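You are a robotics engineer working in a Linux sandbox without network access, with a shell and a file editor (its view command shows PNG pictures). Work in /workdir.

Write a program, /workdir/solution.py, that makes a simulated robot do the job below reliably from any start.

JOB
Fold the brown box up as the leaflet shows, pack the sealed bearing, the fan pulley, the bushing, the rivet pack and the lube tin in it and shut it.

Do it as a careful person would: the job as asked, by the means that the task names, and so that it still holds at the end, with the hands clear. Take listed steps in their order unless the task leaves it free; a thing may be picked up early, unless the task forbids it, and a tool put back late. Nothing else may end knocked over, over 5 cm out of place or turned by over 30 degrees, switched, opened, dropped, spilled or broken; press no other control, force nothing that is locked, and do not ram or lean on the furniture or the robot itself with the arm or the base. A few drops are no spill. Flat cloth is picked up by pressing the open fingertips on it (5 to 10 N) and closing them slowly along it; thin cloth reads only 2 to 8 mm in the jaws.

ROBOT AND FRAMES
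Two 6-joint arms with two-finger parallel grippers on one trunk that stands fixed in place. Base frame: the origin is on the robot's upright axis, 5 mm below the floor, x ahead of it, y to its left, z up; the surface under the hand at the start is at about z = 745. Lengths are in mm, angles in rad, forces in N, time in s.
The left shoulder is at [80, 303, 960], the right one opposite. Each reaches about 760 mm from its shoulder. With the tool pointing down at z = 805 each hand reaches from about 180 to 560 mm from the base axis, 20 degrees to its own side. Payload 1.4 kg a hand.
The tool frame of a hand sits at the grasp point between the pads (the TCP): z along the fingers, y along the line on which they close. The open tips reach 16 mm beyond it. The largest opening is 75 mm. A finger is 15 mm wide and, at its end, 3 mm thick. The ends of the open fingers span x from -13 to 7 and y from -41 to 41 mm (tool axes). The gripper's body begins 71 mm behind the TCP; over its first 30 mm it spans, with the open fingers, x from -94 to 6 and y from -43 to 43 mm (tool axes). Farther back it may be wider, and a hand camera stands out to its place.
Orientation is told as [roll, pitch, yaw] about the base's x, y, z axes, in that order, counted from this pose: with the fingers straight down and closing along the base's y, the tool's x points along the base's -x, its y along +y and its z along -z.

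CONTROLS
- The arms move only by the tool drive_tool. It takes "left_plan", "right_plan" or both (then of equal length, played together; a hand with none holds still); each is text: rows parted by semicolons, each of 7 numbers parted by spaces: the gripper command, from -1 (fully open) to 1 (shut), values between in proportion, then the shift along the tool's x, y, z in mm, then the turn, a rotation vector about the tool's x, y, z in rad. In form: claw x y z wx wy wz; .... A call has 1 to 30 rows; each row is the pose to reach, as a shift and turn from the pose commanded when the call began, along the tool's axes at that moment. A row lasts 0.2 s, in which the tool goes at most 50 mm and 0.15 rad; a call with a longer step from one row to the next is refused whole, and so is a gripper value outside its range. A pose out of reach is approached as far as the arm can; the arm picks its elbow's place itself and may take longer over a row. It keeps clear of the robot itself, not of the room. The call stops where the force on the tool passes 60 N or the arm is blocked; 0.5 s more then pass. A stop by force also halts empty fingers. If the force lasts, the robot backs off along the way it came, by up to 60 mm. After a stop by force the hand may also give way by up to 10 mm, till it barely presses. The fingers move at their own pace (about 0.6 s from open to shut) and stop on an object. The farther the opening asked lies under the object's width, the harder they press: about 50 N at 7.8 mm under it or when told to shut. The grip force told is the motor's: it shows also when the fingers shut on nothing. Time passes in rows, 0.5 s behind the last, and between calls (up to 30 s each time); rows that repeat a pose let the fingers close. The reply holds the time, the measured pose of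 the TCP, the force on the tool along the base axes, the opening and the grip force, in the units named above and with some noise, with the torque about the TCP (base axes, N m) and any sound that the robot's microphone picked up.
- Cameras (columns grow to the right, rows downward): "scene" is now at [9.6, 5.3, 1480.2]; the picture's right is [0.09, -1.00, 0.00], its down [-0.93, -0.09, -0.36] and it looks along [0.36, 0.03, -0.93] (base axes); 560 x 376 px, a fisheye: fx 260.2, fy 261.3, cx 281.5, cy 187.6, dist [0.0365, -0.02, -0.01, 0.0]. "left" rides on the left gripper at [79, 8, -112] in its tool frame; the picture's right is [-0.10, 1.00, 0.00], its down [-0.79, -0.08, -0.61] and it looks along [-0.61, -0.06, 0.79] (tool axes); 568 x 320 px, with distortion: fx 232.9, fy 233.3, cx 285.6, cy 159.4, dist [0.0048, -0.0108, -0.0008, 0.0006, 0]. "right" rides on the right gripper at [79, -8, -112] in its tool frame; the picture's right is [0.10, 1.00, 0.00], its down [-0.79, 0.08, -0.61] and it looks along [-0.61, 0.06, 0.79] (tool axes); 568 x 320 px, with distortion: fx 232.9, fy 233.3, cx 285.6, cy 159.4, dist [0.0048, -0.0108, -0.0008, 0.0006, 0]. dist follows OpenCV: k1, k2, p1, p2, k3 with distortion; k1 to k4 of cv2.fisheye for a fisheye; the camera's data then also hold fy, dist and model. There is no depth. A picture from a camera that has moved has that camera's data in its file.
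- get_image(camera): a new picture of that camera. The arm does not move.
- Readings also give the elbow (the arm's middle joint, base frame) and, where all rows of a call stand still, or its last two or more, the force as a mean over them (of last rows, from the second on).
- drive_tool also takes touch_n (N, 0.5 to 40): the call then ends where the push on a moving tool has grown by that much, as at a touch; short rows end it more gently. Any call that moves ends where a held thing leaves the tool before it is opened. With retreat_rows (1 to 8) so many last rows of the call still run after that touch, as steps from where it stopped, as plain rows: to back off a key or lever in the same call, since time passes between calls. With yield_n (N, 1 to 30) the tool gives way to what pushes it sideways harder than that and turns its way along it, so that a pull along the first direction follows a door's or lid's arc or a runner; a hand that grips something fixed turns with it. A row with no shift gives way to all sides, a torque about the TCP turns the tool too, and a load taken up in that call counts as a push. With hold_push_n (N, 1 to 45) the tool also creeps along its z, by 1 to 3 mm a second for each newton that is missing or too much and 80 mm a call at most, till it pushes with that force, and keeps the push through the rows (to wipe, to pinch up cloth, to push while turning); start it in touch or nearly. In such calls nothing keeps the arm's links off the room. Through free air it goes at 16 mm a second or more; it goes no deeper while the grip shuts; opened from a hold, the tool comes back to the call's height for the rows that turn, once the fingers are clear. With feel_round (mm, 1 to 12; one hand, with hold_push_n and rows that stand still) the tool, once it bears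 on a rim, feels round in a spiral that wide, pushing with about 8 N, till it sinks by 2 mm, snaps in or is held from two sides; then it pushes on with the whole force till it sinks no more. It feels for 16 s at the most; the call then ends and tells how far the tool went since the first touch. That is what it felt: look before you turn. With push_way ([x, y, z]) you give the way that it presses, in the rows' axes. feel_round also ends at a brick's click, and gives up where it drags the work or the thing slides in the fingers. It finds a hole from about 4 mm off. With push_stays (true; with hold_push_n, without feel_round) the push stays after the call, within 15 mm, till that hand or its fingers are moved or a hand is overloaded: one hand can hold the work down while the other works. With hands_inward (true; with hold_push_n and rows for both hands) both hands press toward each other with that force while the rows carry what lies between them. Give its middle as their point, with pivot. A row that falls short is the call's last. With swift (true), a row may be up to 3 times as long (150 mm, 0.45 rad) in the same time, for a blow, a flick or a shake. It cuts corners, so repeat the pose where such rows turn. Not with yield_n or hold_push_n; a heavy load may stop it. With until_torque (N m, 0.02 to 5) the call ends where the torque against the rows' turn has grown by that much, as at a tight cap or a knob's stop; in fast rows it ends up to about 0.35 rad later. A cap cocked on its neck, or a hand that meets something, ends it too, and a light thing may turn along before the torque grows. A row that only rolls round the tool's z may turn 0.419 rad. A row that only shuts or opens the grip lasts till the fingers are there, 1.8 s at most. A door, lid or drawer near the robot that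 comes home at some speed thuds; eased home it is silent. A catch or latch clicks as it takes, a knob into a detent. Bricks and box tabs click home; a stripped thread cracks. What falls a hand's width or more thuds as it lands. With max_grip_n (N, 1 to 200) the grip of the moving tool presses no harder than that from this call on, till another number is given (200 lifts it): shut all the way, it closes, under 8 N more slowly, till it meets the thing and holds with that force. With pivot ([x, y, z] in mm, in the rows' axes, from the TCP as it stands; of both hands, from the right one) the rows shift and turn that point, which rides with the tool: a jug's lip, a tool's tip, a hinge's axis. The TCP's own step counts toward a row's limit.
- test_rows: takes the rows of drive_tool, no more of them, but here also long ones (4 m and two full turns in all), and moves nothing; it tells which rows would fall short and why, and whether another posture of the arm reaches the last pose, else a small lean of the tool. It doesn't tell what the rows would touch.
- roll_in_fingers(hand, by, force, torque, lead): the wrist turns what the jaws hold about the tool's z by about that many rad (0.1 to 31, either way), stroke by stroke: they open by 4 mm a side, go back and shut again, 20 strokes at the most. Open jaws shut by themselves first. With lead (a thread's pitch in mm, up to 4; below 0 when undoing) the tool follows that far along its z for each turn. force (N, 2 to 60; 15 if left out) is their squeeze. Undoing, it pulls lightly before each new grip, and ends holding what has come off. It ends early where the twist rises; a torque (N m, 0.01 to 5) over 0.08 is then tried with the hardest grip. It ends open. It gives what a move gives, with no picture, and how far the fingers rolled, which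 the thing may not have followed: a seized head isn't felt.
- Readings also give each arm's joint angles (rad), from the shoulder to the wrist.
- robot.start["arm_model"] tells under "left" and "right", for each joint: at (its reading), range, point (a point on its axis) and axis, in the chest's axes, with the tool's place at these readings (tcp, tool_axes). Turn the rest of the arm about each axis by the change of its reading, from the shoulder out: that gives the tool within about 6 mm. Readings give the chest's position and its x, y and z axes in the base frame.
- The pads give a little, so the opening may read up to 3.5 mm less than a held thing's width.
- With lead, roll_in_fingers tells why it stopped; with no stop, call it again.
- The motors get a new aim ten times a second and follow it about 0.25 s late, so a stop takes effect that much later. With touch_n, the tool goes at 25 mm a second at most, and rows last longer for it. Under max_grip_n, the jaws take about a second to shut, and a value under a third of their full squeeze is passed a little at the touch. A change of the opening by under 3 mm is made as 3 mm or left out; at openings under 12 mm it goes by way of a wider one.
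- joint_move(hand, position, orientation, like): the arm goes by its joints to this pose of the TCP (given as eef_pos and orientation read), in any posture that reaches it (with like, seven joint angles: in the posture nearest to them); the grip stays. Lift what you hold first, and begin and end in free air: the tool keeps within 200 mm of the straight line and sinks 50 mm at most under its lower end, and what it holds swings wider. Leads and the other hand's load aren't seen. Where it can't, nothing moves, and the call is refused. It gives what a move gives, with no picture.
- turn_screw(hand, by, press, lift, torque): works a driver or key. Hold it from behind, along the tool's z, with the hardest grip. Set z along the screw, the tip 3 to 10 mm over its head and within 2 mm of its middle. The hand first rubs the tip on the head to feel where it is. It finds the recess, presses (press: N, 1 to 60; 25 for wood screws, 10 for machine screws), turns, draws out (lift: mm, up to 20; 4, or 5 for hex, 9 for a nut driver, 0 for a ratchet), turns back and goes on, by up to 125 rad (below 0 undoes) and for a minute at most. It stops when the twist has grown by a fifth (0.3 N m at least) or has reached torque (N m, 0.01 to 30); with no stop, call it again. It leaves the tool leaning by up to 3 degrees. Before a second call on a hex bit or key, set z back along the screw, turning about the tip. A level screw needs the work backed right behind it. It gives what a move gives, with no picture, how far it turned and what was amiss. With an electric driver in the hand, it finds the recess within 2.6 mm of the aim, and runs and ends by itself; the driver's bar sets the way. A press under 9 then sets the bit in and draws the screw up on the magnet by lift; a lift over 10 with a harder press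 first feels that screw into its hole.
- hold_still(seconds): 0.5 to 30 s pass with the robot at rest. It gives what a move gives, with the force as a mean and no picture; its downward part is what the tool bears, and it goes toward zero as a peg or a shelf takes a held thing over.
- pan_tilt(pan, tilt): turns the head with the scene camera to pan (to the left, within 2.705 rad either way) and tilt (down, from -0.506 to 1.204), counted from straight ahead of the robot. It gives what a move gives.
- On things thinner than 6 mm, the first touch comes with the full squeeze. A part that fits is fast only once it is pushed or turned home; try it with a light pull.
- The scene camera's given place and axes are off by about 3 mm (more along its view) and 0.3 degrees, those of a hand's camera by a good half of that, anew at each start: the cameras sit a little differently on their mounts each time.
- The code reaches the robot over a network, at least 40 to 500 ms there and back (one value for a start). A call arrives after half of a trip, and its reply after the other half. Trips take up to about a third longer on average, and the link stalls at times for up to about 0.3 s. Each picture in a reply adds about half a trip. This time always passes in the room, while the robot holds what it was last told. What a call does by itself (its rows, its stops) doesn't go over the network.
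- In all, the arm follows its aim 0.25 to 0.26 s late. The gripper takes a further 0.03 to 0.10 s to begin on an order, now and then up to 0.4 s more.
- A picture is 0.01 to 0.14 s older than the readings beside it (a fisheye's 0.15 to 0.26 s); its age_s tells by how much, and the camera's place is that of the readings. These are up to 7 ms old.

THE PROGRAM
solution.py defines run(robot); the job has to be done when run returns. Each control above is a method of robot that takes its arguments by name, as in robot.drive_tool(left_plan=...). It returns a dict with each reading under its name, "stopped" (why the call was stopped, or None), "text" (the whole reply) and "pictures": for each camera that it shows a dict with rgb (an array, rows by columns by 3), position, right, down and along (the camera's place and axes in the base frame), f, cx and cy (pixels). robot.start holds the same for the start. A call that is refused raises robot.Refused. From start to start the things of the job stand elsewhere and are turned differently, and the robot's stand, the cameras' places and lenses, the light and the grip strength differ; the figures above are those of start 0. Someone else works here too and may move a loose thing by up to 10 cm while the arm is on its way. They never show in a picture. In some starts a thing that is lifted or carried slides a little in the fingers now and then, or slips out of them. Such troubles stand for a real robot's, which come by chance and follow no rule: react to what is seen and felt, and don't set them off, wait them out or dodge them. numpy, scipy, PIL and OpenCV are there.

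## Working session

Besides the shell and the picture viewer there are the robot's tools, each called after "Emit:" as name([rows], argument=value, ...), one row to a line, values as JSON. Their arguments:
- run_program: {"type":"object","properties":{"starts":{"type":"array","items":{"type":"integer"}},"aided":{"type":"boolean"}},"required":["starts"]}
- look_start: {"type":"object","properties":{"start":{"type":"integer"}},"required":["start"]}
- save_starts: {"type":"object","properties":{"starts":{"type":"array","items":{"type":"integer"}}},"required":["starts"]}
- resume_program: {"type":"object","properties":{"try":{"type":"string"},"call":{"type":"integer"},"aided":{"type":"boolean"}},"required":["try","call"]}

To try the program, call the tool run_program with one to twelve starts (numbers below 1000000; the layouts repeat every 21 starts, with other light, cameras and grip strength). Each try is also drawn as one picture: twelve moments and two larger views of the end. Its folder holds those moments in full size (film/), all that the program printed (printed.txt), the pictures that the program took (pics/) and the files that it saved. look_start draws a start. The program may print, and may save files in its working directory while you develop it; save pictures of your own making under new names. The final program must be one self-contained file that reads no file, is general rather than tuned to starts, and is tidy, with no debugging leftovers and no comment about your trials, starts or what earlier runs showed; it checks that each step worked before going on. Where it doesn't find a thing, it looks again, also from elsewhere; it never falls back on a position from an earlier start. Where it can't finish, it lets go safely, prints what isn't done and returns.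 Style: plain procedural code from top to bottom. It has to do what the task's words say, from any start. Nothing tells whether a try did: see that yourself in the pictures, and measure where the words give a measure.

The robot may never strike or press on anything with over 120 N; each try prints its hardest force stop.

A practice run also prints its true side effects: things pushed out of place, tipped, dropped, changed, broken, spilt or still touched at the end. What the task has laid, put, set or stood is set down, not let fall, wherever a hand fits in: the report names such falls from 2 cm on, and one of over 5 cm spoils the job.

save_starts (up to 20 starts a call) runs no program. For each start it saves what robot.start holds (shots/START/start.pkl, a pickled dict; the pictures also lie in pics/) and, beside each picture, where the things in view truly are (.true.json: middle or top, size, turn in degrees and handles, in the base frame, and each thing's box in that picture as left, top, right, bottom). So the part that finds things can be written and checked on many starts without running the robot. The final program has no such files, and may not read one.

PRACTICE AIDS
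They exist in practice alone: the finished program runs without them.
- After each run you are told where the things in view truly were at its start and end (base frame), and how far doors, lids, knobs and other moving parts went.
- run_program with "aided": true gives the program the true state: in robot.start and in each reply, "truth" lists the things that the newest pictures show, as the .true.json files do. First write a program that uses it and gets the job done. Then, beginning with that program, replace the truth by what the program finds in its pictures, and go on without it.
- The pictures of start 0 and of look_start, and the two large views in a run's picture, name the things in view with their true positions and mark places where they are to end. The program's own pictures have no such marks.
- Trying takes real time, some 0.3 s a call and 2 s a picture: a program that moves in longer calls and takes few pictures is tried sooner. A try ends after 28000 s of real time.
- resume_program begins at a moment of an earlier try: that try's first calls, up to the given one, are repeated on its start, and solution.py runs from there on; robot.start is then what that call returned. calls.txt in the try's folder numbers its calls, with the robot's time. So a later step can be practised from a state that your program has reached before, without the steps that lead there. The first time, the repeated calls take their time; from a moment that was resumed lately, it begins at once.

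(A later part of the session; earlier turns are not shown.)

View /workdir/v/a.png

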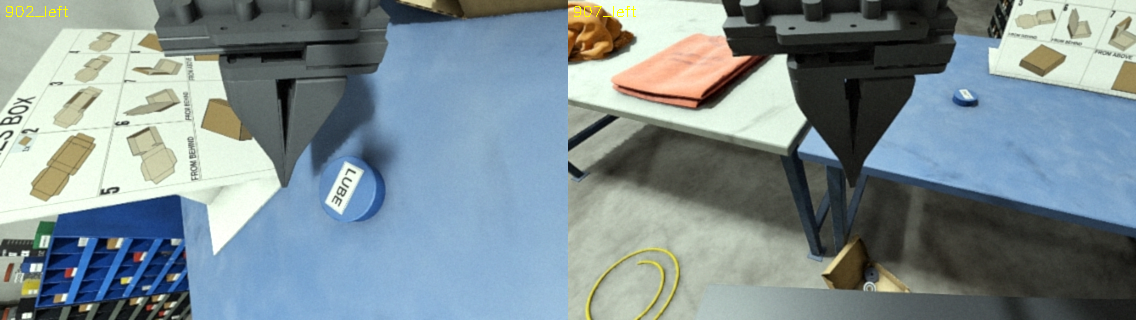

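```bash
cd /workdir && ls && wc -l src/*.py && cat src/h_carry.py
```

```text
__pycache__
brief.py
build.py
cal0.py
cal1.py
data.py
dev.py
dry.py
dry_a.txt
dry_b.txt
e1.py
ed.py
ev2.pkl
ev2.py
evparts.py
evsurvey.py
exp.py
exp_edge.py
exp_from.py
exp_full.py
exp_lid.py
exp_shut.py
final.py
flat0.py
geo.py
kin.py
lg.py
mkparts.py
mksurvey.py
mkworlds.py
mont.py
old
parts.pkl
parts.py
pics
py
rec.py
relook.py
runs
shots
solution.py
src
start0
strokes.py
stub.py
survey.pkl
sync.py
t1.py
t10.py
t11.py
t12.py
t13.py
t14.py
t15.py
t16.py
t17.py
t18.py
t19.py
t2.py
t20.py
t21.py
t22.py
t23.py
t24.py
t25.py
t26.py
t27.py
t28.py
t29.py
t3.py
t30.py
t31.py
t4.py
t5.py
t6.py
t7.py
t8.py
t9.py
tab.py
tips.py
top.py
v
worlds
zs.py
    77 src/a_base.py
   136 src/b_arm.py
   113 src/c_box.py
   171 src/d_room.py
   248 src/e_move.py
   275 src/f_see.py
   242 src/g_find.py
   244 src/g_look.py
   353 src/h_carry.py
   232 src/i_work.py
   623 src/j_fold.py
   106 src/k_run.py
  2820 total
# ---------------------------------------------------------------- carrying parts

PAD = vec(-4, 0, 7)             # the middle of what the pads hold of a low part
GRASP_PITCHES = vec(-33, -22, -10, 5, 15, 25, 34, 42) * DEG
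HEADINGS = np.arange(0, 360, 15) * DEG
FREE_INSIDE = vec(-83, -64), vec(83, 82)        # what the lid's wings and flap leave free of the box
CORNER_SPOTS = vec((-44, 52), (44, 52), (-44, -34), (44, -34))


def fingertip(y=0.0, pitch=1.0):
    """The lowest point of a finger whose pad is at this y, in the tool frame."""
    return vec(1 + 6 * np.clip(pitch / 0.1, -1, 1), y, 16)


def base_of(part):
    return part.centre - part.size[2] / 2 * EZ


def grasp_point(option, gap, lift=0.0):
    """The fingertips are just over the ground on either side of a part whose base is at the option's place."""
    *base, heading, pitch = option
    R = hand_axes(blend(EX, EY, heading), pitch)
    return place(base + (1 + lift + R[2] @ (PAD - fingertip(0, pitch))) * EZ, R, PAD, gap)


def grasp_task(spots, pitch, gap):
    """Reaching down to one of these (base, heading, cost) spots."""
    costs = {(*base, heading, pitch): cost + abs(pitch - 0.3) / 2 for base, heading, cost in spots}
    return list(costs), lambda *option: [grasp_point(option, gap, lift) for lift in (65, 0)], \
        lambda *option: costs[option]


def pick_spots(part):
    headings = part.yaw + vec(90, 270) * DEG if part.size[0] > part.size[1] else HEADINGS
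    return [(base_of(part), heading, 0.6 * sum(np.cos(heading - miss) > 0.9 for miss in world.misses[part.name]))
            for heading in headings]


def pick_gap(part):
    return min(part.size[1] + (12 if in_box(part.centre) else 32), 75.0)


def in_box(point):
    origin, R = box_pose()
    return (np.abs((point - origin) @ R)[:2] < (100, 90)).all()


def low_route(arm, part, corners):
    """A carried part's path by these points, no higher than it has to be, and the height of that."""
    knots = np.array([true_joints_for(arm, *point[:2]) for point in corners])
    blocks, lifts = everything_but(arm, part.name), vec(20, 42, 68, 100, 150, 200, 260)
    if joint_margin(arm, knots).min() < 0.04 or any(clearance(arm, knots[1:-1], part.size[1], BODY_BLOCKS) < 6):
        return np.inf, None
    p, R = true_chain(arm, joint_line(knots, 0.05))[:2]
    points = p * [1, 1, 0] + (corners[-1][0][2] + lifts[:, None, None]) * EZ
    q = true_joints_for(arm, points, R)
    underside = (points + R @ PAD - 9 * EZ)[..., None, :] + (part.size[0] / 2 + 4) * blend(EX, EY, HEADINGS[::2])
    blocked = (clearance(arm, q, part.size[1], blocks) < 4) | (distance(underside, blocks).min(-1) < 13)
    levels = (blocked * np.arange(1, len(lifts) + 1)[:, None]).max(0)
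    levels = (levels * (norm(p - p[:, None]) < 30)).max(1)
    levels = np.minimum(np.maximum.accumulate(levels), np.maximum.accumulate(levels[::-1])[::-1])
    if levels.max() == len(lifts) or joint_margin(arm, q[levels, range(len(p))]).min() < 0:
        return np.inf, None
    path = [(*pose, *corners[-1][2:]) for pose in zip(points[levels, range(len(p))], R)]
    return lifts[levels.max()], [shifted(corners[0], (path[0][0] - corners[0][0]) * EZ)] + path


def carrying_route(arm, part, pick, put):
    """The straight route, or one that passes between the raised lid and the robot if that is lower."""
    start, goal = grasp_point(pick, 0.0), grasp_point(put, 0.0)
    best, near_side = low_route(arm, part, [start, goal]), world.front_arm.side
    for lane, x, heading in product(([80], [160], [240, 70], [300, 50]), (165, 185), HEADINGS[::2]):
        if best[0] <= 100 or not world.tray_ready:
            break
        corners = [grasp_point((*box_point(near_side * x, y, 40), heading, 0.0), 0.0) for y in lane]
        if all(clearance(arm, true_joints_for(arm, *point[:2]), part.size[1], card_blocks()) > 8 for point in corners):
            best = min(best, low_route(arm, part, [start, *corners, goal]), key=lambda route: route[0])
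    return best


def plan_transfer(part, spots):
    """The best arm, pick option and put option for taking a part to one of these spots, or None."""
    plans, blocks = [], part_blocks(part.name) + card_blocks(flat_panels())
    for wall in world.walls:                    # the hands keep within the table's ends, unless a part lies there
        wall[6] += min(distance(part.centre, [wall]) - 130, 0)
    for pitch in GRASP_PITCHES if spots else ():
        for first, arm, pick in ranked(*grasp_task(pick_spots(part), pitch, pick_gap(part)), blocks=blocks):
            for second, _, put in ranked(*grasp_task(spots, pitch, part.size[1] + 2), [arm], blocks):
                plans.append((min(first, second) + 0.2 * (first + second), arm, pick, put))
    best, best_value = None, -np.inf
    for rating, arm, pick, put in sorted(plans, key=lambda plan: -plan[0]):
        if rating > best_value:
            height, path = carrying_route(arm, part, pick, put)
            if rating - max(height - 70, 0) / 200 > best_value:
                best, best_value = (arm, pick, put, path), rating - max(height - 70, 0) / 200
    return best


def outline_of(part, yaw):
    """Level steps from a part's middle to its rim."""
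    rim = blend(EX, EY, np.arange(8) * np.pi / 4)
    return (rim.round() if part.size[0] > part.size[1] else rim) * part.size / 2 @ turn(EZ, -yaw)


def rim_distance(part, heading):
    if part.size[0] == part.size[1]:
        return part.size[0] / 2
    return 0.5 / (np.abs(blend(EX, EY, heading - part.yaw)) / part.size).max()


def room_inside(points):
    """How far a part's outline keeps within the free space of the box."""
    origin, R = box_pose()
    local = ((points - origin) @ R)[..., :2]
    return np.minimum(local - FREE_INSIDE[0], FREE_INSIDE[1] - local).min((-1, -2))


def spots_in_box(part):
    """The bushing belongs in the middle and the other parts round it."""
    homes = CORNER_SPOTS.mean(0, keepdims=True) if part.name == "bushing" else CORNER_SPOTS
    others, spots = part_blocks(part.name), []
    for home, offset in product(homes, vec(*product((-6, 0, 6), repeat=2))):
        base = box_point(*(home + offset), CARD / 2)
        outlines = base + 5 * EZ + outline_of(part, HEADINGS + np.pi / 2)
        rooms = np.minimum(room_inside(outlines), distance(outlines, others).min(-1) - 3)
        spots += [(base, heading, norm(offset) / 60 + max(5 - room, 0) / 20)
                  for heading, room in zip(HEADINGS, rooms) if room > 0]
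    return spots


def nearest_arm(part):
    return min(world.arms, key=lambda arm: norm(part.centre - arm.shoulder))


def awkwardness(arm, points):
    """How far these points are from the distance at which an arm works best."""
    return np.abs(norm((points - arm.shoulder)[..., :2]) - 425)


def spots_on_table(part, cost_of, avoid=()):
    """The best free places on the table that the arm nearest to a part gets to."""
    bases = level_grid(vec(450, 0, table_height()), vec(330, 750), 25).reshape(-1, 3)
    awkward = awkwardness(nearest_arm(part), bases)
    cards = [block(point * [1, 1, 0] + table_height() * EZ, (0, 0, 0))
             for point in card_points(world.x, SLAB_POINTS[::4], SLAB_PANEL[::4])]
    room = distance(bases, cards + card_blocks() + part_blocks(part.name) + fixed_blocks() + list(avoid))
    costs = cost_of(bases) + np.maximum(100 - room, 0) / 100 + np.maximum(awkward - 80, 0) / 200
    costs[(room < 55) | (awkward > 200) | (off_table(bases) > -60) | (distance(bases, world.walls) < 90)] = np.inf
    spots = []
    while len(spots) < 400 and np.isfinite(costs.min()):
        spots += [(bases[costs.argmin()], heading, costs.min()) for heading in HEADINGS[::2]]
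        costs[norm(bases - spots[-1][0]) < 40] = np.inf
    return [(base, heading, cost - spots[0][2]) for base, heading, cost in spots]


def look_for(arm, part, reach):
    """Find a part anew in a hand's view; returns None if it is not within reach of its place."""
    found = find_part(take_view(arm), part.name, base_of(part), reach,
                      CARD_COLOUR if in_box(part.centre) else TABLE_COLOUR, places_but(part.name))
    log("see", part.name, "%.2f" % found.score, (found.centre - part.centre)[:2], found.size[1].round(), part_error(found))  # DEV
    return found if found.score > (0.33 if reach < 30 else 0.42) else None


def confirm(arm, part, if_unseen=None):
    """The part as a hand above it sees it, provided that it still lies about where it was."""
    found = look_for(arm, part, 25) or look_for(arm, part, 130) or if_unseen
    if not found:
        world.mistakes.append(world.parts.pop(part.name))
        raise Failed("the %s is not where it was seen" % part.name)
    found.yaw = part.yaw + wrap(2 * (found.yaw - part.yaw)) / 2 * (part.size[0] > part.size[1])
    world.parts[part.name] = found
    if norm(found.centre - part.centre) > 15 or abs(found.yaw - part.yaw) > 20 * DEG:
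        raise Failed("the %s has moved" % part.name)
    return found


def touch_down(arm, option, gap, press):
    p, R, _, force = grasp_point(option, gap)
    move(arm, grasp_point(option, gap, 5), step=9, free=not arm.load)
    move(arm, (p, R, gap, force - np.r_[press * EZ, 0, 0, 0]), step=2, hold=1)


def pick_up(arm, part, pick):
    """Set the fingertips down round a part, centre them by a last look and shut them; returns the opening."""
    gap = pick_gap(part)
    travel(arm, grasp_point(pick, gap, 65))
    yaw, part = part.yaw, confirm(arm, part)
    posture = pick[3] + part.yaw - yaw, pick[4]
    above = grasp_point((*base_of(part), *posture), gap, part.size[2] + 10)
    for _ in range(3):
        move(arm, above, step=10, hold=1, free=True)
        log("above", lag(arm, above))  # DEV
        if norm(lag(arm, above)[:2]) < 5:
            break
    touch_down(arm, (*base_of(part), *posture), gap, 4)
    show(arm, "at", fingertip(0, pick[4]))  # DEV
    seen = SimpleNamespace(**vars(part))
    seen.centre = part.centre + (tool_point(arm, fingertip(0, pick[4])) - base_of(part)) * EZ
    miss = ((look_for(arm, seen, 20) or seen).centre - tool_point(arm, PAD)) * [1, 1, 0]
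    log("miss", miss)  # DEV
    if norm(miss) > 6:
        move(arm, shifted(arm.aim, 5 * EZ))
        touch_down(arm, (*base_of(part) + miss, *posture), gap, 4)
    width = min(grip(arm, 0.0, 12 if part.name == "rivet pack" else 30) for _ in range(2))
    log("width", width)  # DEV
    if abs(width + 1 - part.size[1]) > 11:
        world.misses[part.name].append(pick[3])
        raise Failed("the jaws did not get the %s" % part.name)
    arm.load = world.parts.pop(part.name)
    arm.load.yaw -= posture[0]
    return width


def follow_box(arm, put):
    """Look whether the box has shifted under a hand that has come with a part, and adjust its place for it."""
    (origin, R), yaw = box_pose(), world.x[POSE][2]
    spot = (put[:3] - origin) @ R
    look(arm)
    put = *box_point(*spot), put[3] + world.x[POSE][2] - yaw, put[4]
    move(arm, grasp_point(put, 0.0, 26), step=10)
    return put


def set_down(arm, put):
    """Lower a held part onto its place, anew if it comes down where it would be in the lid's way."""
    outline, aim = outline_of(arm.load, arm.load.yaw + put[3]), vec(*put)
    for again in (False, True, True):
        if again:
            move(arm, shifted(arm.aim, 12 * EZ), grasp_point(aim, 0.0, 16), step=8)
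        touch_down(arm, aim, 0.0, 3)
        middle = tool_point(arm, PAD)
        if arm.read_gap < 20 or not in_box(middle) or room_inside(middle + outline) > 1:
            break
        log("AGAIN", room_inside(middle + outline), put[:2] - middle[:2])  # DEV
        aim[:2] += 0.7 * (put[:2] - middle[:2])


def transfer(part, arm, pick, put, path):
    """Pick a part up and set it down as planned."""
    log("carry", max(p[0][2] for p in path) - table_height())  # DEV
    width = pick_up(arm, part, pick)
    move(arm, shifted(arm.aim, 18 * EZ), *path, step=30)
    if arm.read_gap > 0.7 * width:
        put = follow_box(arm, put) if in_box(vec(*put[:3])) else put
        set_down(arm, put)
    show(arm, "put", fingertip(0, pick[4]))  # DEV
    if arm.read_gap < 0.7 * width:
        raise Failed("the %s slipped from the jaws" % part.name)
    part, arm.load = arm.load, None
    part.centre, part.yaw = np.r_[tool_point(arm, PAD)[:2], put[2] + part.size[2] / 2], part.yaw + put[3]
    world.parts[part.name] = part
    grip(arm, min(arm.read_gap + 9, 75), 20)
    move(arm, shifted(arm.aim, 25 * EZ), shifted(arm.aim, 55 * EZ), shifted(arm.aim, 70 * EZ, 75.0), step=10, hold=1)
    if in_box(part.centre):
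        look(arm)
    world.parts[part.name] = look_for(arm, part, 20) or part
    rest(arm)


def hook_point(part, arm, option, share, press):
    """The shut fingertips stand behind a part, or on it, and have drawn it by this share of the option's length."""
    length, heading, tilt, roll, on_top = option
    R, way = hand_axes(unit(cross(EZ, part.centre - arm.shoulder)), tilt) @ turn(EZ, roll), blend(EX, EY, heading)
    start = part.size[2] * EZ if on_top else 5 * EZ - (rim_distance(part, heading) + 12 + 8 * np.cos(tilt)) * way
    return place(base_of(part) + start + share * length * way, R, vec(0, 0, 16) - np.sign(R[2]) * [6, 3, 0], 0.0,
                 press * (on_top * ((share > 0) * way - 1.7 * EZ) - EZ))


def plan_drag(part):
    """The arm and the option for drawing a part to a handier distance, or None."""
    arm, obstacles = nearest_arm(part), card_blocks() + part_blocks(part.name) + fixed_blocks()
    room = min(part.size[0] / 2 + 10, distance(base_of(part), obstacles) + 5)

    def keys(*option):
        return [shifted(hook_point(part, arm, option, 0, 0), 55 * EZ)] \
            + [hook_point(part, arm, option, share, 3) for share in (0, 1)]

    def cost(length, heading, tilt=0, roll=0, on_top=0):
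        gain = awkwardness(arm, part.centre) - awkwardness(arm, part.centre + length * blend(EX, EY, heading))
        return (120 - gain) / 200 + abs(tilt) / 2 + abs(roll) / 8 + 0.6 * on_top

    options = []
    for length, heading in product((45, 80, 120), HEADINGS):
        way = base_of(part) + np.linspace(15, length - 10, 5)[:, None] * blend(EX, EY, heading)
        if cost(length, heading) < 0.5 and distance(way, obstacles).min() > room \
                and off_table(way[-1]) < -50 and not in_box(part.centre):
            options += product([length], [heading], vec(-20, 10, 30, 42, 50, 57, 64, 70) * DEG,
                               vec(-100, -75, -45, 0, 45, 75, 100) * DEG, (0, 1))
    found = options and ranked(options, keys, cost, [arm], part_blocks(part.name))
    return found[0][1:] if found else None


def drag(part, arm, option):
    """Hook a part that the jaws cannot take, and draw it along as planned."""
    travel(arm, shifted(hook_point(part, arm, option, 0, 0), 55 * EZ))
    part = confirm(arm, part, part)
    above, down, *drawn, eased = (hook_point(part, arm, option, *stage)
                                  for stage in ((0, 0), (0, 5), (0.1, 4), (1, 4), (0.9, 0)))
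    move(arm, above, down, step=7, hold=1, max_grip_n=20)
    show(arm, "hook", arm.aim[3][3:])  # DEV
    move(arm, *drawn, eased, shifted(eased, 55 * EZ), step=7)
    part.centre = part.centre + (option[0] - 12) * blend(EX, EY, option[1])
    rest(arm)


def make_room(needed):
    """Put the loose parts that lie in these blocks aside; returns whether that could be done."""
    x = world.x.copy()
    x[POSE], x[CREASES] = world.work_pose, 0
    work_place = [block(point, (0, 0, 0)) for point in card_points(x, SLAB_POINTS[::4], SLAB_PANEL[::4])] + needed
    for name in loose_parts():
        part = world.parts[name]
        if distance(base_of(part) + 5 * EZ, needed) < part.size[0] / 2:
            plan = plan_transfer(part, spots_on_table(
                part, lambda bases: np.maximum(130 - distance(bases, work_place), 0) / 100
                + norm(bases - part.centre) / 600, needed))
            if not plan:
                world.unmovable.add(name)
                return False
            log("park", name, plan[0].hand[0], vec(*plan[1]), vec(*plan[2]))  # DEV
            transfer(part, *plan)
    return True


def take_stock(check_contents=False):
    """With both arms at rest, see how the box and the parts stand."""
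    def sort_out():
        world.packed |= {part.name for part in world.parts.values()
                         if room_inside(part.centre + outline_of(part, part.yaw)) > -8 and world.tray_ready}

    sort_out()
    view = look()[0]
    for name in sorted(world.packed) if check_contents else ():
        if all(find_part(view, name, base_of(world.parts[name]), 25, ground).score < 0.36
               for ground in (CARD_COLOUR, TABLE_COLOUR)):
            log("UNPACKED", name)  # DEV
            world.packed.remove(name)
            del world.parts[name]
    note_parts(best_set(scan_table(view, loose_parts())))
    search_parts()
    sort_out()


def plan_packing(part):
    """How to put a part in the box, or else to bring it nearer to that: an action and its plan, which may be None."""
    arm, handy = world.front_arm, box_point(190 * world.front_arm.side, 60, 0)
    limit = min(awkwardness(arm, part.centre) - 20, 110)
    plan = plan_transfer(part, spots_in_box(part)) or plan_transfer(part, spots_on_table(
        part, lambda bases: np.where(awkwardness(arm, bases) < max(limit, 50), norm(bases - handy) / 400, np.inf),
        [block(part.centre, (0, 0, 0), pad=10)]))
    return (transfer, plan) if plan else (drag, plan_drag(part))
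```

```bash
cd /workdir && cat src/k_run.py src/d_room.py
```

```text
# ---------------------------------------------------------------- the job

def let_go():
    """Set down what a hand still holds, and take both hands out of the way."""
    for arm in sorted(world.arms, key=lambda arm: arm.read_gap):
        if not at_rest(arm):
            arm.aim, held, arm.load = here(arm), arm.load and arm.read_gap > 20, None
            if held:
                move(arm, shifted(arm.aim, (table_height() + 20 - arm.aim[0][2]) * EZ), step=5)
            grip(arm, min(arm.read_gap + 16, 75) if held else 75, 20)
            backs = [shifted(arm.aim, 45 * EZ - length * arm.aim[1][:, 2]) for length in (20, 60, 0)]
            backs = [point for point in backs if joint_margin(arm, true_joints_for(arm, *point[:2])) > 0]
            if backs and arm.aim[0][2] < table_height() + 150:
                move(arm, backs[0])
    doubt_all()
    for arm in sorted(world.arms, key=lambda arm: -arm.read_p[2]):
        rest(arm)


def achieve(what, done, action, tries=6):
    """Repeat an action till it is seen to have worked."""
    for _ in range(tries):
        if done():
            return
        checkpoint(what)  # DEV
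        try:
            action()
        except (Failed, world.robot.Refused) as trouble:
            print("%s: %s" % (what, trouble))
            log("TROUBLE", trouble)  # DEV
            let_go()
            take_stock()
    if not done():
        raise Failed("could not " + what)


def fold(name, least, action, tries=6):
    achieve("fold the " + name, lambda: angle_of(name) > least * DEG, action, tries)


def fold_tray():
    world.work_pose[0] = 410
    sides = sorted(WALLS[:2], key=lambda name: -plan_hands(pinch_task(name, 48, 31 * DEG), None, (), [])[0])
    for name in 2 * sides:
        fold(name, 72, lambda: fold_panel(name, 142 * DEG), 10)
    for name in FRONT_EARS:
        fold(name, 70, lambda: fold_ear(name, 147 * DEG))
    for name in ("left back ear", "right back ear"):
        fold(name, 76, lambda: fold_ear(name, (110 if angle_of(name) < 40 * DEG else 162) * DEG))


def fold_front():
    world.work_pose[0] = 435
    fold("front wall", 30, lambda: raise_front() if angle_of(*FRONT) > 10 * DEG else lift_inner_wall(), 16)
    achieve("lock the inner wall", lambda: world.locked and angle_of("front wall") > 75 * DEG, roll_hem, 9)


def fold_lid():
    for name in ("left wing", "right wing"):
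        fold(name, 88, lambda: fold_panel(name, 165 * DEG))
    fold("flap", 48, lambda: fold_panel("flap", 107 * DEG))
    achieve("raise the back wall", lambda: angle_of("back wall", "lid") > 42 * DEG,
            lambda: raise_back() if lid_ridge(*lid_angles())[1] > 28 else lift_lid(), 10)


def pack(name):
    """Take a part one move toward its place in the box, which is slid aside if it stands in the way."""
    if not plan_packing(world.parts[name])[1]:
        middle = [(box_point(0, 0, CARD / 2), heading, 0) for heading in HEADINGS]
        place_box([grasp_task(middle, 15 * DEG, 60)], lambda: GOOD_RATING * bool(plan_packing(world.parts[name])[1]))
    action, plan = plan_packing(world.parts[name])
    if not plan:
        raise Failed("no hand gets at the " + name)
    log("pack", name, plan[0].hand[0], *[vec(*o) for o in plan[1:3]]) if action is transfer else log("drag", name, plan[0].hand[0], vec(*plan[1]))  # DEV
    action(world.parts[name], *plan)
    take_stock(check_contents=True)


def pack_parts():
    world.work_pose += vec(-10, -20 * world.front_arm.side, 20 * DEG * world.front_arm.side)
    place_for_shutting(3)
    world.tray_ready = True
    farthest_first = sorted(PARTS, key=lambda name: -norm(world.parts[name].centre - world.front_arm.shoulder))
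    for name in ["bushing"] + 2 * farthest_first:
        achieve("pack the " + name, lambda: name in world.packed, lambda: pack(name), 14)


def shut_box():
    achieve("shut the lid", lambda: angle_of("back wall", "lid") > 170 * DEG, shut_lid)


def run(robot):
    begin(robot)
    steps = [("finding the things", survey), ("folding the sides and ears", fold_tray),
             ("folding the front wall", fold_front), ("folding the back wall and lid", fold_lid),
             ("packing the parts", pack_parts), ("shutting the box", shut_box)]
    try:
        while steps:
            steps[0][1]()
            steps.pop(0)
    except (Failed, robot.Refused) as trouble:
        print("Stopped, %s. Not done: %s." % (trouble, ", ".join(name for name, _ in steps)))
        try:
            let_go()
        except (Failed, robot.Refused) as more:
            print("The hands are not fully clear:", more)
# ---------------------------------------------------------------- clearance

# Balls that cover a finger (y counted from its pad) and the rest of a hand, in the tool frame.
FINGER_BALLS = vec((1, 2, 11, 5), (1, 5, -8, 6), (-20, 5, -10, 6), (-2, 9, -32, 9), (-22, 9, -32, 9),
                   (-44, 9, -35, 9), (-6, 17, -60, 13), (-44, 17, -60, 13), (-80, 17, -66, 13))
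HAND_BALLS = vec(*[(x, y, -89, 20) for x in (-13, -44, -75) for y in (-24, 24)],
                 (-44, 0, -122, 35), (12, 0, -125, 18), (48, 0, -125, 14), (88, 0, -120, 26))
LINK_BALLS = [(5, 5, 0, 38), (4, 4, 0, 38), (3, 4, 0.5, 40), (3, 3, 0, 42), (2, 3, 0.75, 48), (2, 3, 0.5, 55),
              (2, 3, 0.25, 55), (2, 2, 0, 55), (1, 2, 0.6, 50)]
FINGER_COUNT = 2 * len(FINGER_BALLS)
BALL_RADII = np.r_[FINGER_BALLS[:, 3], FINGER_BALLS[:, 3], HAND_BALLS[:, 3], vec(*LINK_BALLS)[:, 3]]
# The robot keeps its two arms' commanded poses about this far apart; it does not count the cameras.
GUARD_RADII = BALL_RADII + np.r_[np.full(FINGER_COUNT + 8, 8), -80, -80, 10, 0, 0, 10, 25, 30, 30, 25, 10]


def block(centre, half, R=np.eye(3), pad=0.0):
    return np.r_[centre, half, pad, R.ravel()]


PLINTH = block((0, 0, 820), (160, 410, 73))
BODY_BLOCKS = [block((0, 0, 700), (160, 422, 193), pad=8), block((0, 0, 1200), (60, 70, 400), pad=20)]


def arm_balls(arm, q, gap, cal=None):
    p, R, points = true_chain(arm, q, cal)
    finger = FINGER_BALLS[:, :3] + EY * (gap + 0 * q[..., 0])[..., None, None] / 2
    hand = np.concatenate([finger, finger * [1, -1, 1], 0 * finger[..., :1, :] + HAND_BALLS[:, :3]], -2)
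    links = np.stack([points[..., a, :] * (1 - t) + points[..., b, :] * t for a, b, t, _ in LINK_BALLS], -2)
    return np.concatenate([hand @ inverse(R) + p[..., None, :], links], -2)


def card_blocks(but=()):
    blocks = []
    for name, (shift, R) in panel_frames(world.x).items():
        outline = world.x[SIZE] * PANELS[name].outline
        low, high = outline.min(0), outline.max(0)
        if name not in but:
            blocks.append(block(shift + R @ (low + high) / 2, (high - low + CARD * EZ) / 2, R))
    return blocks


def flat_panels():
    return [name for name, (_, R) in panel_frames(world.x).items() if R[2, 2] > 0.99]


def table_height():
    return world.x[BOX][2] - CARD / 2


def table_block():
    return block((0, 0, table_height() - 200), (2000, 2000, 200))


def off_table(points):
    """How far these points are beyond the table's edge; negative if they are over the table."""
    return (np.abs((points - world.table[:3]) @ world.table[7:].reshape(3, 3)) - world.table[3:6])[..., :2].max(-1)


def part_blocks(*but):
    """Blocks for the parts; a round one takes three."""
    return [block(part.centre, part.size / 2 * shape, turn(EZ, part.yaw + angle * DEG))
            for part in world.parts.values() if part.name not in but
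            for shape, angle in ([(1, 0)] if part.size[0] > part.size[1] else
                                 product([(0.93, 0.53, 1)], (0, 60, 120)))]


def fixed_blocks():
    return BODY_BLOCKS + world.leaflet + world.walls


def other(arm):
    return world.arms[arm is world.arms[0]]


def arm_blocks(arm, q=None, margin=15):
    balls = arm_balls(arm, true_joints(arm) if q is None else q, arm.gap)
    return [block(centre, (0, 0, 0), pad=radius + margin) for centre, radius in zip(balls, BALL_RADII)]


def guard_blocks(arm, q, gap, force):
    balls = arm_balls(arm, q + joint_loads(arm, q, force)[1] / STIFFNESS, gap)
    return [block(centre, (0, 0, 0), pad=radius) for centre, radius in zip(balls, GUARD_RADII)]


def distance(points, blocks):
    """How far each point is from the nearest block."""
    nearest = np.full(points.shape[:-1], 1e4)
    for item in blocks:
        over = np.abs((points - item[:3]) @ item[7:].reshape(3, 3)) - item[3:6]
        outside = np.maximum(over, 0)
        depth = np.minimum(np.maximum(np.maximum(over[..., 0], over[..., 1]), over[..., 2]), 0)
        nearest = np.minimum(nearest, np.sqrt(np.einsum("...i,...i", outside, outside)) + depth - item[6])
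    return nearest


def clearance(arm, q, gap, blocks, touched=()):
    """The least room around an arm. Its fingers may meet the touched blocks."""
    balls = arm_balls(arm, q, gap)
    as_read = arm_balls(arm, q - world.x[arm.cal][ZERO], gap, 0 * CAL_MEAN)
    room = np.minimum(distance(balls, blocks), distance(as_read, BODY_BLOCKS))
    room[..., FINGER_COUNT:] = np.minimum(room[..., FINGER_COUNT:],
                                          distance(balls[..., FINGER_COUNT:, :], touched))
    return (room - BALL_RADII).min(-1)


def joint_margin(arm, q):
    """The least angle left to a joint's stop; 150 mm of spare reach count as one rad."""
    read = q - world.x[arm.cal][ZERO]
    low = np.maximum(arm.limits[:, 0], [-2, -2, 0, -2, 0.15, -3])
    high = np.minimum(arm.limits[:, 1], [2, 3, 3, 2, np.pi - 0.15, 3])
    bend = q[..., 2] - FOREARM_BEND
    spare = (UPPER_ARM + FOREARM) * bend * np.abs(bend) / 8
    return np.minimum(np.minimum(read - low, high - read).min(-1), spare / 150)


def stack(paths):
    """Paths of equal length as arrays of positions, axes, gaps and forces."""
    return [np.array([[point[k] for point in path] for path in paths], float) for k in range(4)]


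def joint_ease(arm, q):
    """From 1 up, these paths keep well off the joints' stops; under 0, they are unusable."""
    jumps = np.abs(np.diff(q, axis=-2)).max((-1, -2), initial=0) > 2.2
    return np.where(jumps, -1, (joint_margin(arm, q).min(-1) - 0.05) / 0.2)


def rate(arm, keys, costs, blocks, touched, guarded, keep=60):
    """Rate stacked key poses by their room at the joints and around the arm; under 0 is unusable."""
    p, R, gap, force = keys
    q = true_joints_for(arm, p, R)
    ease = joint_ease(arm, q)
    rating = np.full(ease.shape, -1.0)
    order = np.argsort(costs - np.minimum(ease, 1), kind="stable")
    order = order[ease[order] > 0]
    for first in range(0, len(order), keep):
        some = order[first:first + keep]
        if rating.max() >= min(ease[some[0]], 1) - costs[some[0]] + 2:
            break
        push = joint_loads(arm, q[some], force[some])[1]
        aim = q[some] + push / STIFFNESS
        worst = np.minimum.reduce([
            np.interp(strain(arm, q[some], push).max(-1), (1, 1.22, 1.55, 2), (1, 0.12, 0, -1)),
            ease[some], (joint_margin(arm, aim).min(-1) - 0.04) / 0.15,
            (clearance(arm, q[some], gap[some], blocks, touched).min(-1) - 2) / 20,
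            clearance(arm, aim, gap[some], BODY_BLOCKS).min(-1) / 10,
            np.where(force[some, :, 2] < -10, -off_table(p[some]) / 30 - 1.2, 1).min(-1)])
        apart = (distance(arm_balls(arm, aim, gap[some]), guarded) - GUARD_RADII).min((-1, -2))
        merit = np.minimum(worst, 1) + np.minimum(apart / 40 - 1, 0) - costs[some]
        rating[some] = np.where(worst > 0, np.maximum(merit + 2, 0.01), -1)
    return rating


def ranked(options, keys_of, cost_of, arms=None, blocks=(), touched=None, guarded=(), count=1):
    """Each arm's best (rating, arm, option) for a motion whose key poses depend on the option."""
    keys, costs = stack([keys_of(*option) for option in options]), vec(*[cost_of(*o) for o in options])
    touched = (card_blocks() if touched is None else touched) + [table_block()]
    found = []
    for arm in arms or world.arms:
        rating = rate(arm, keys, costs, fixed_blocks() + list(blocks), touched, guarded)
        found += [(rating[k], arm, options[k]) for k in np.argsort(-rating)[:count] if rating[k] > 0]
    return sorted(found, key=lambda item: -item[0])


def choose(what, *arguments, **options):
    found = ranked(*arguments, **options)
    if not found:
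        raise Failed("no arm has room to " + what)
    log("choose", what, found[0][1].hand[0], [v if isinstance(v, str) else round(float(v), 1) for v in found[0][2]], round(found[0][0] - 2, 2))  # DEV
    return found[0][1:]
```

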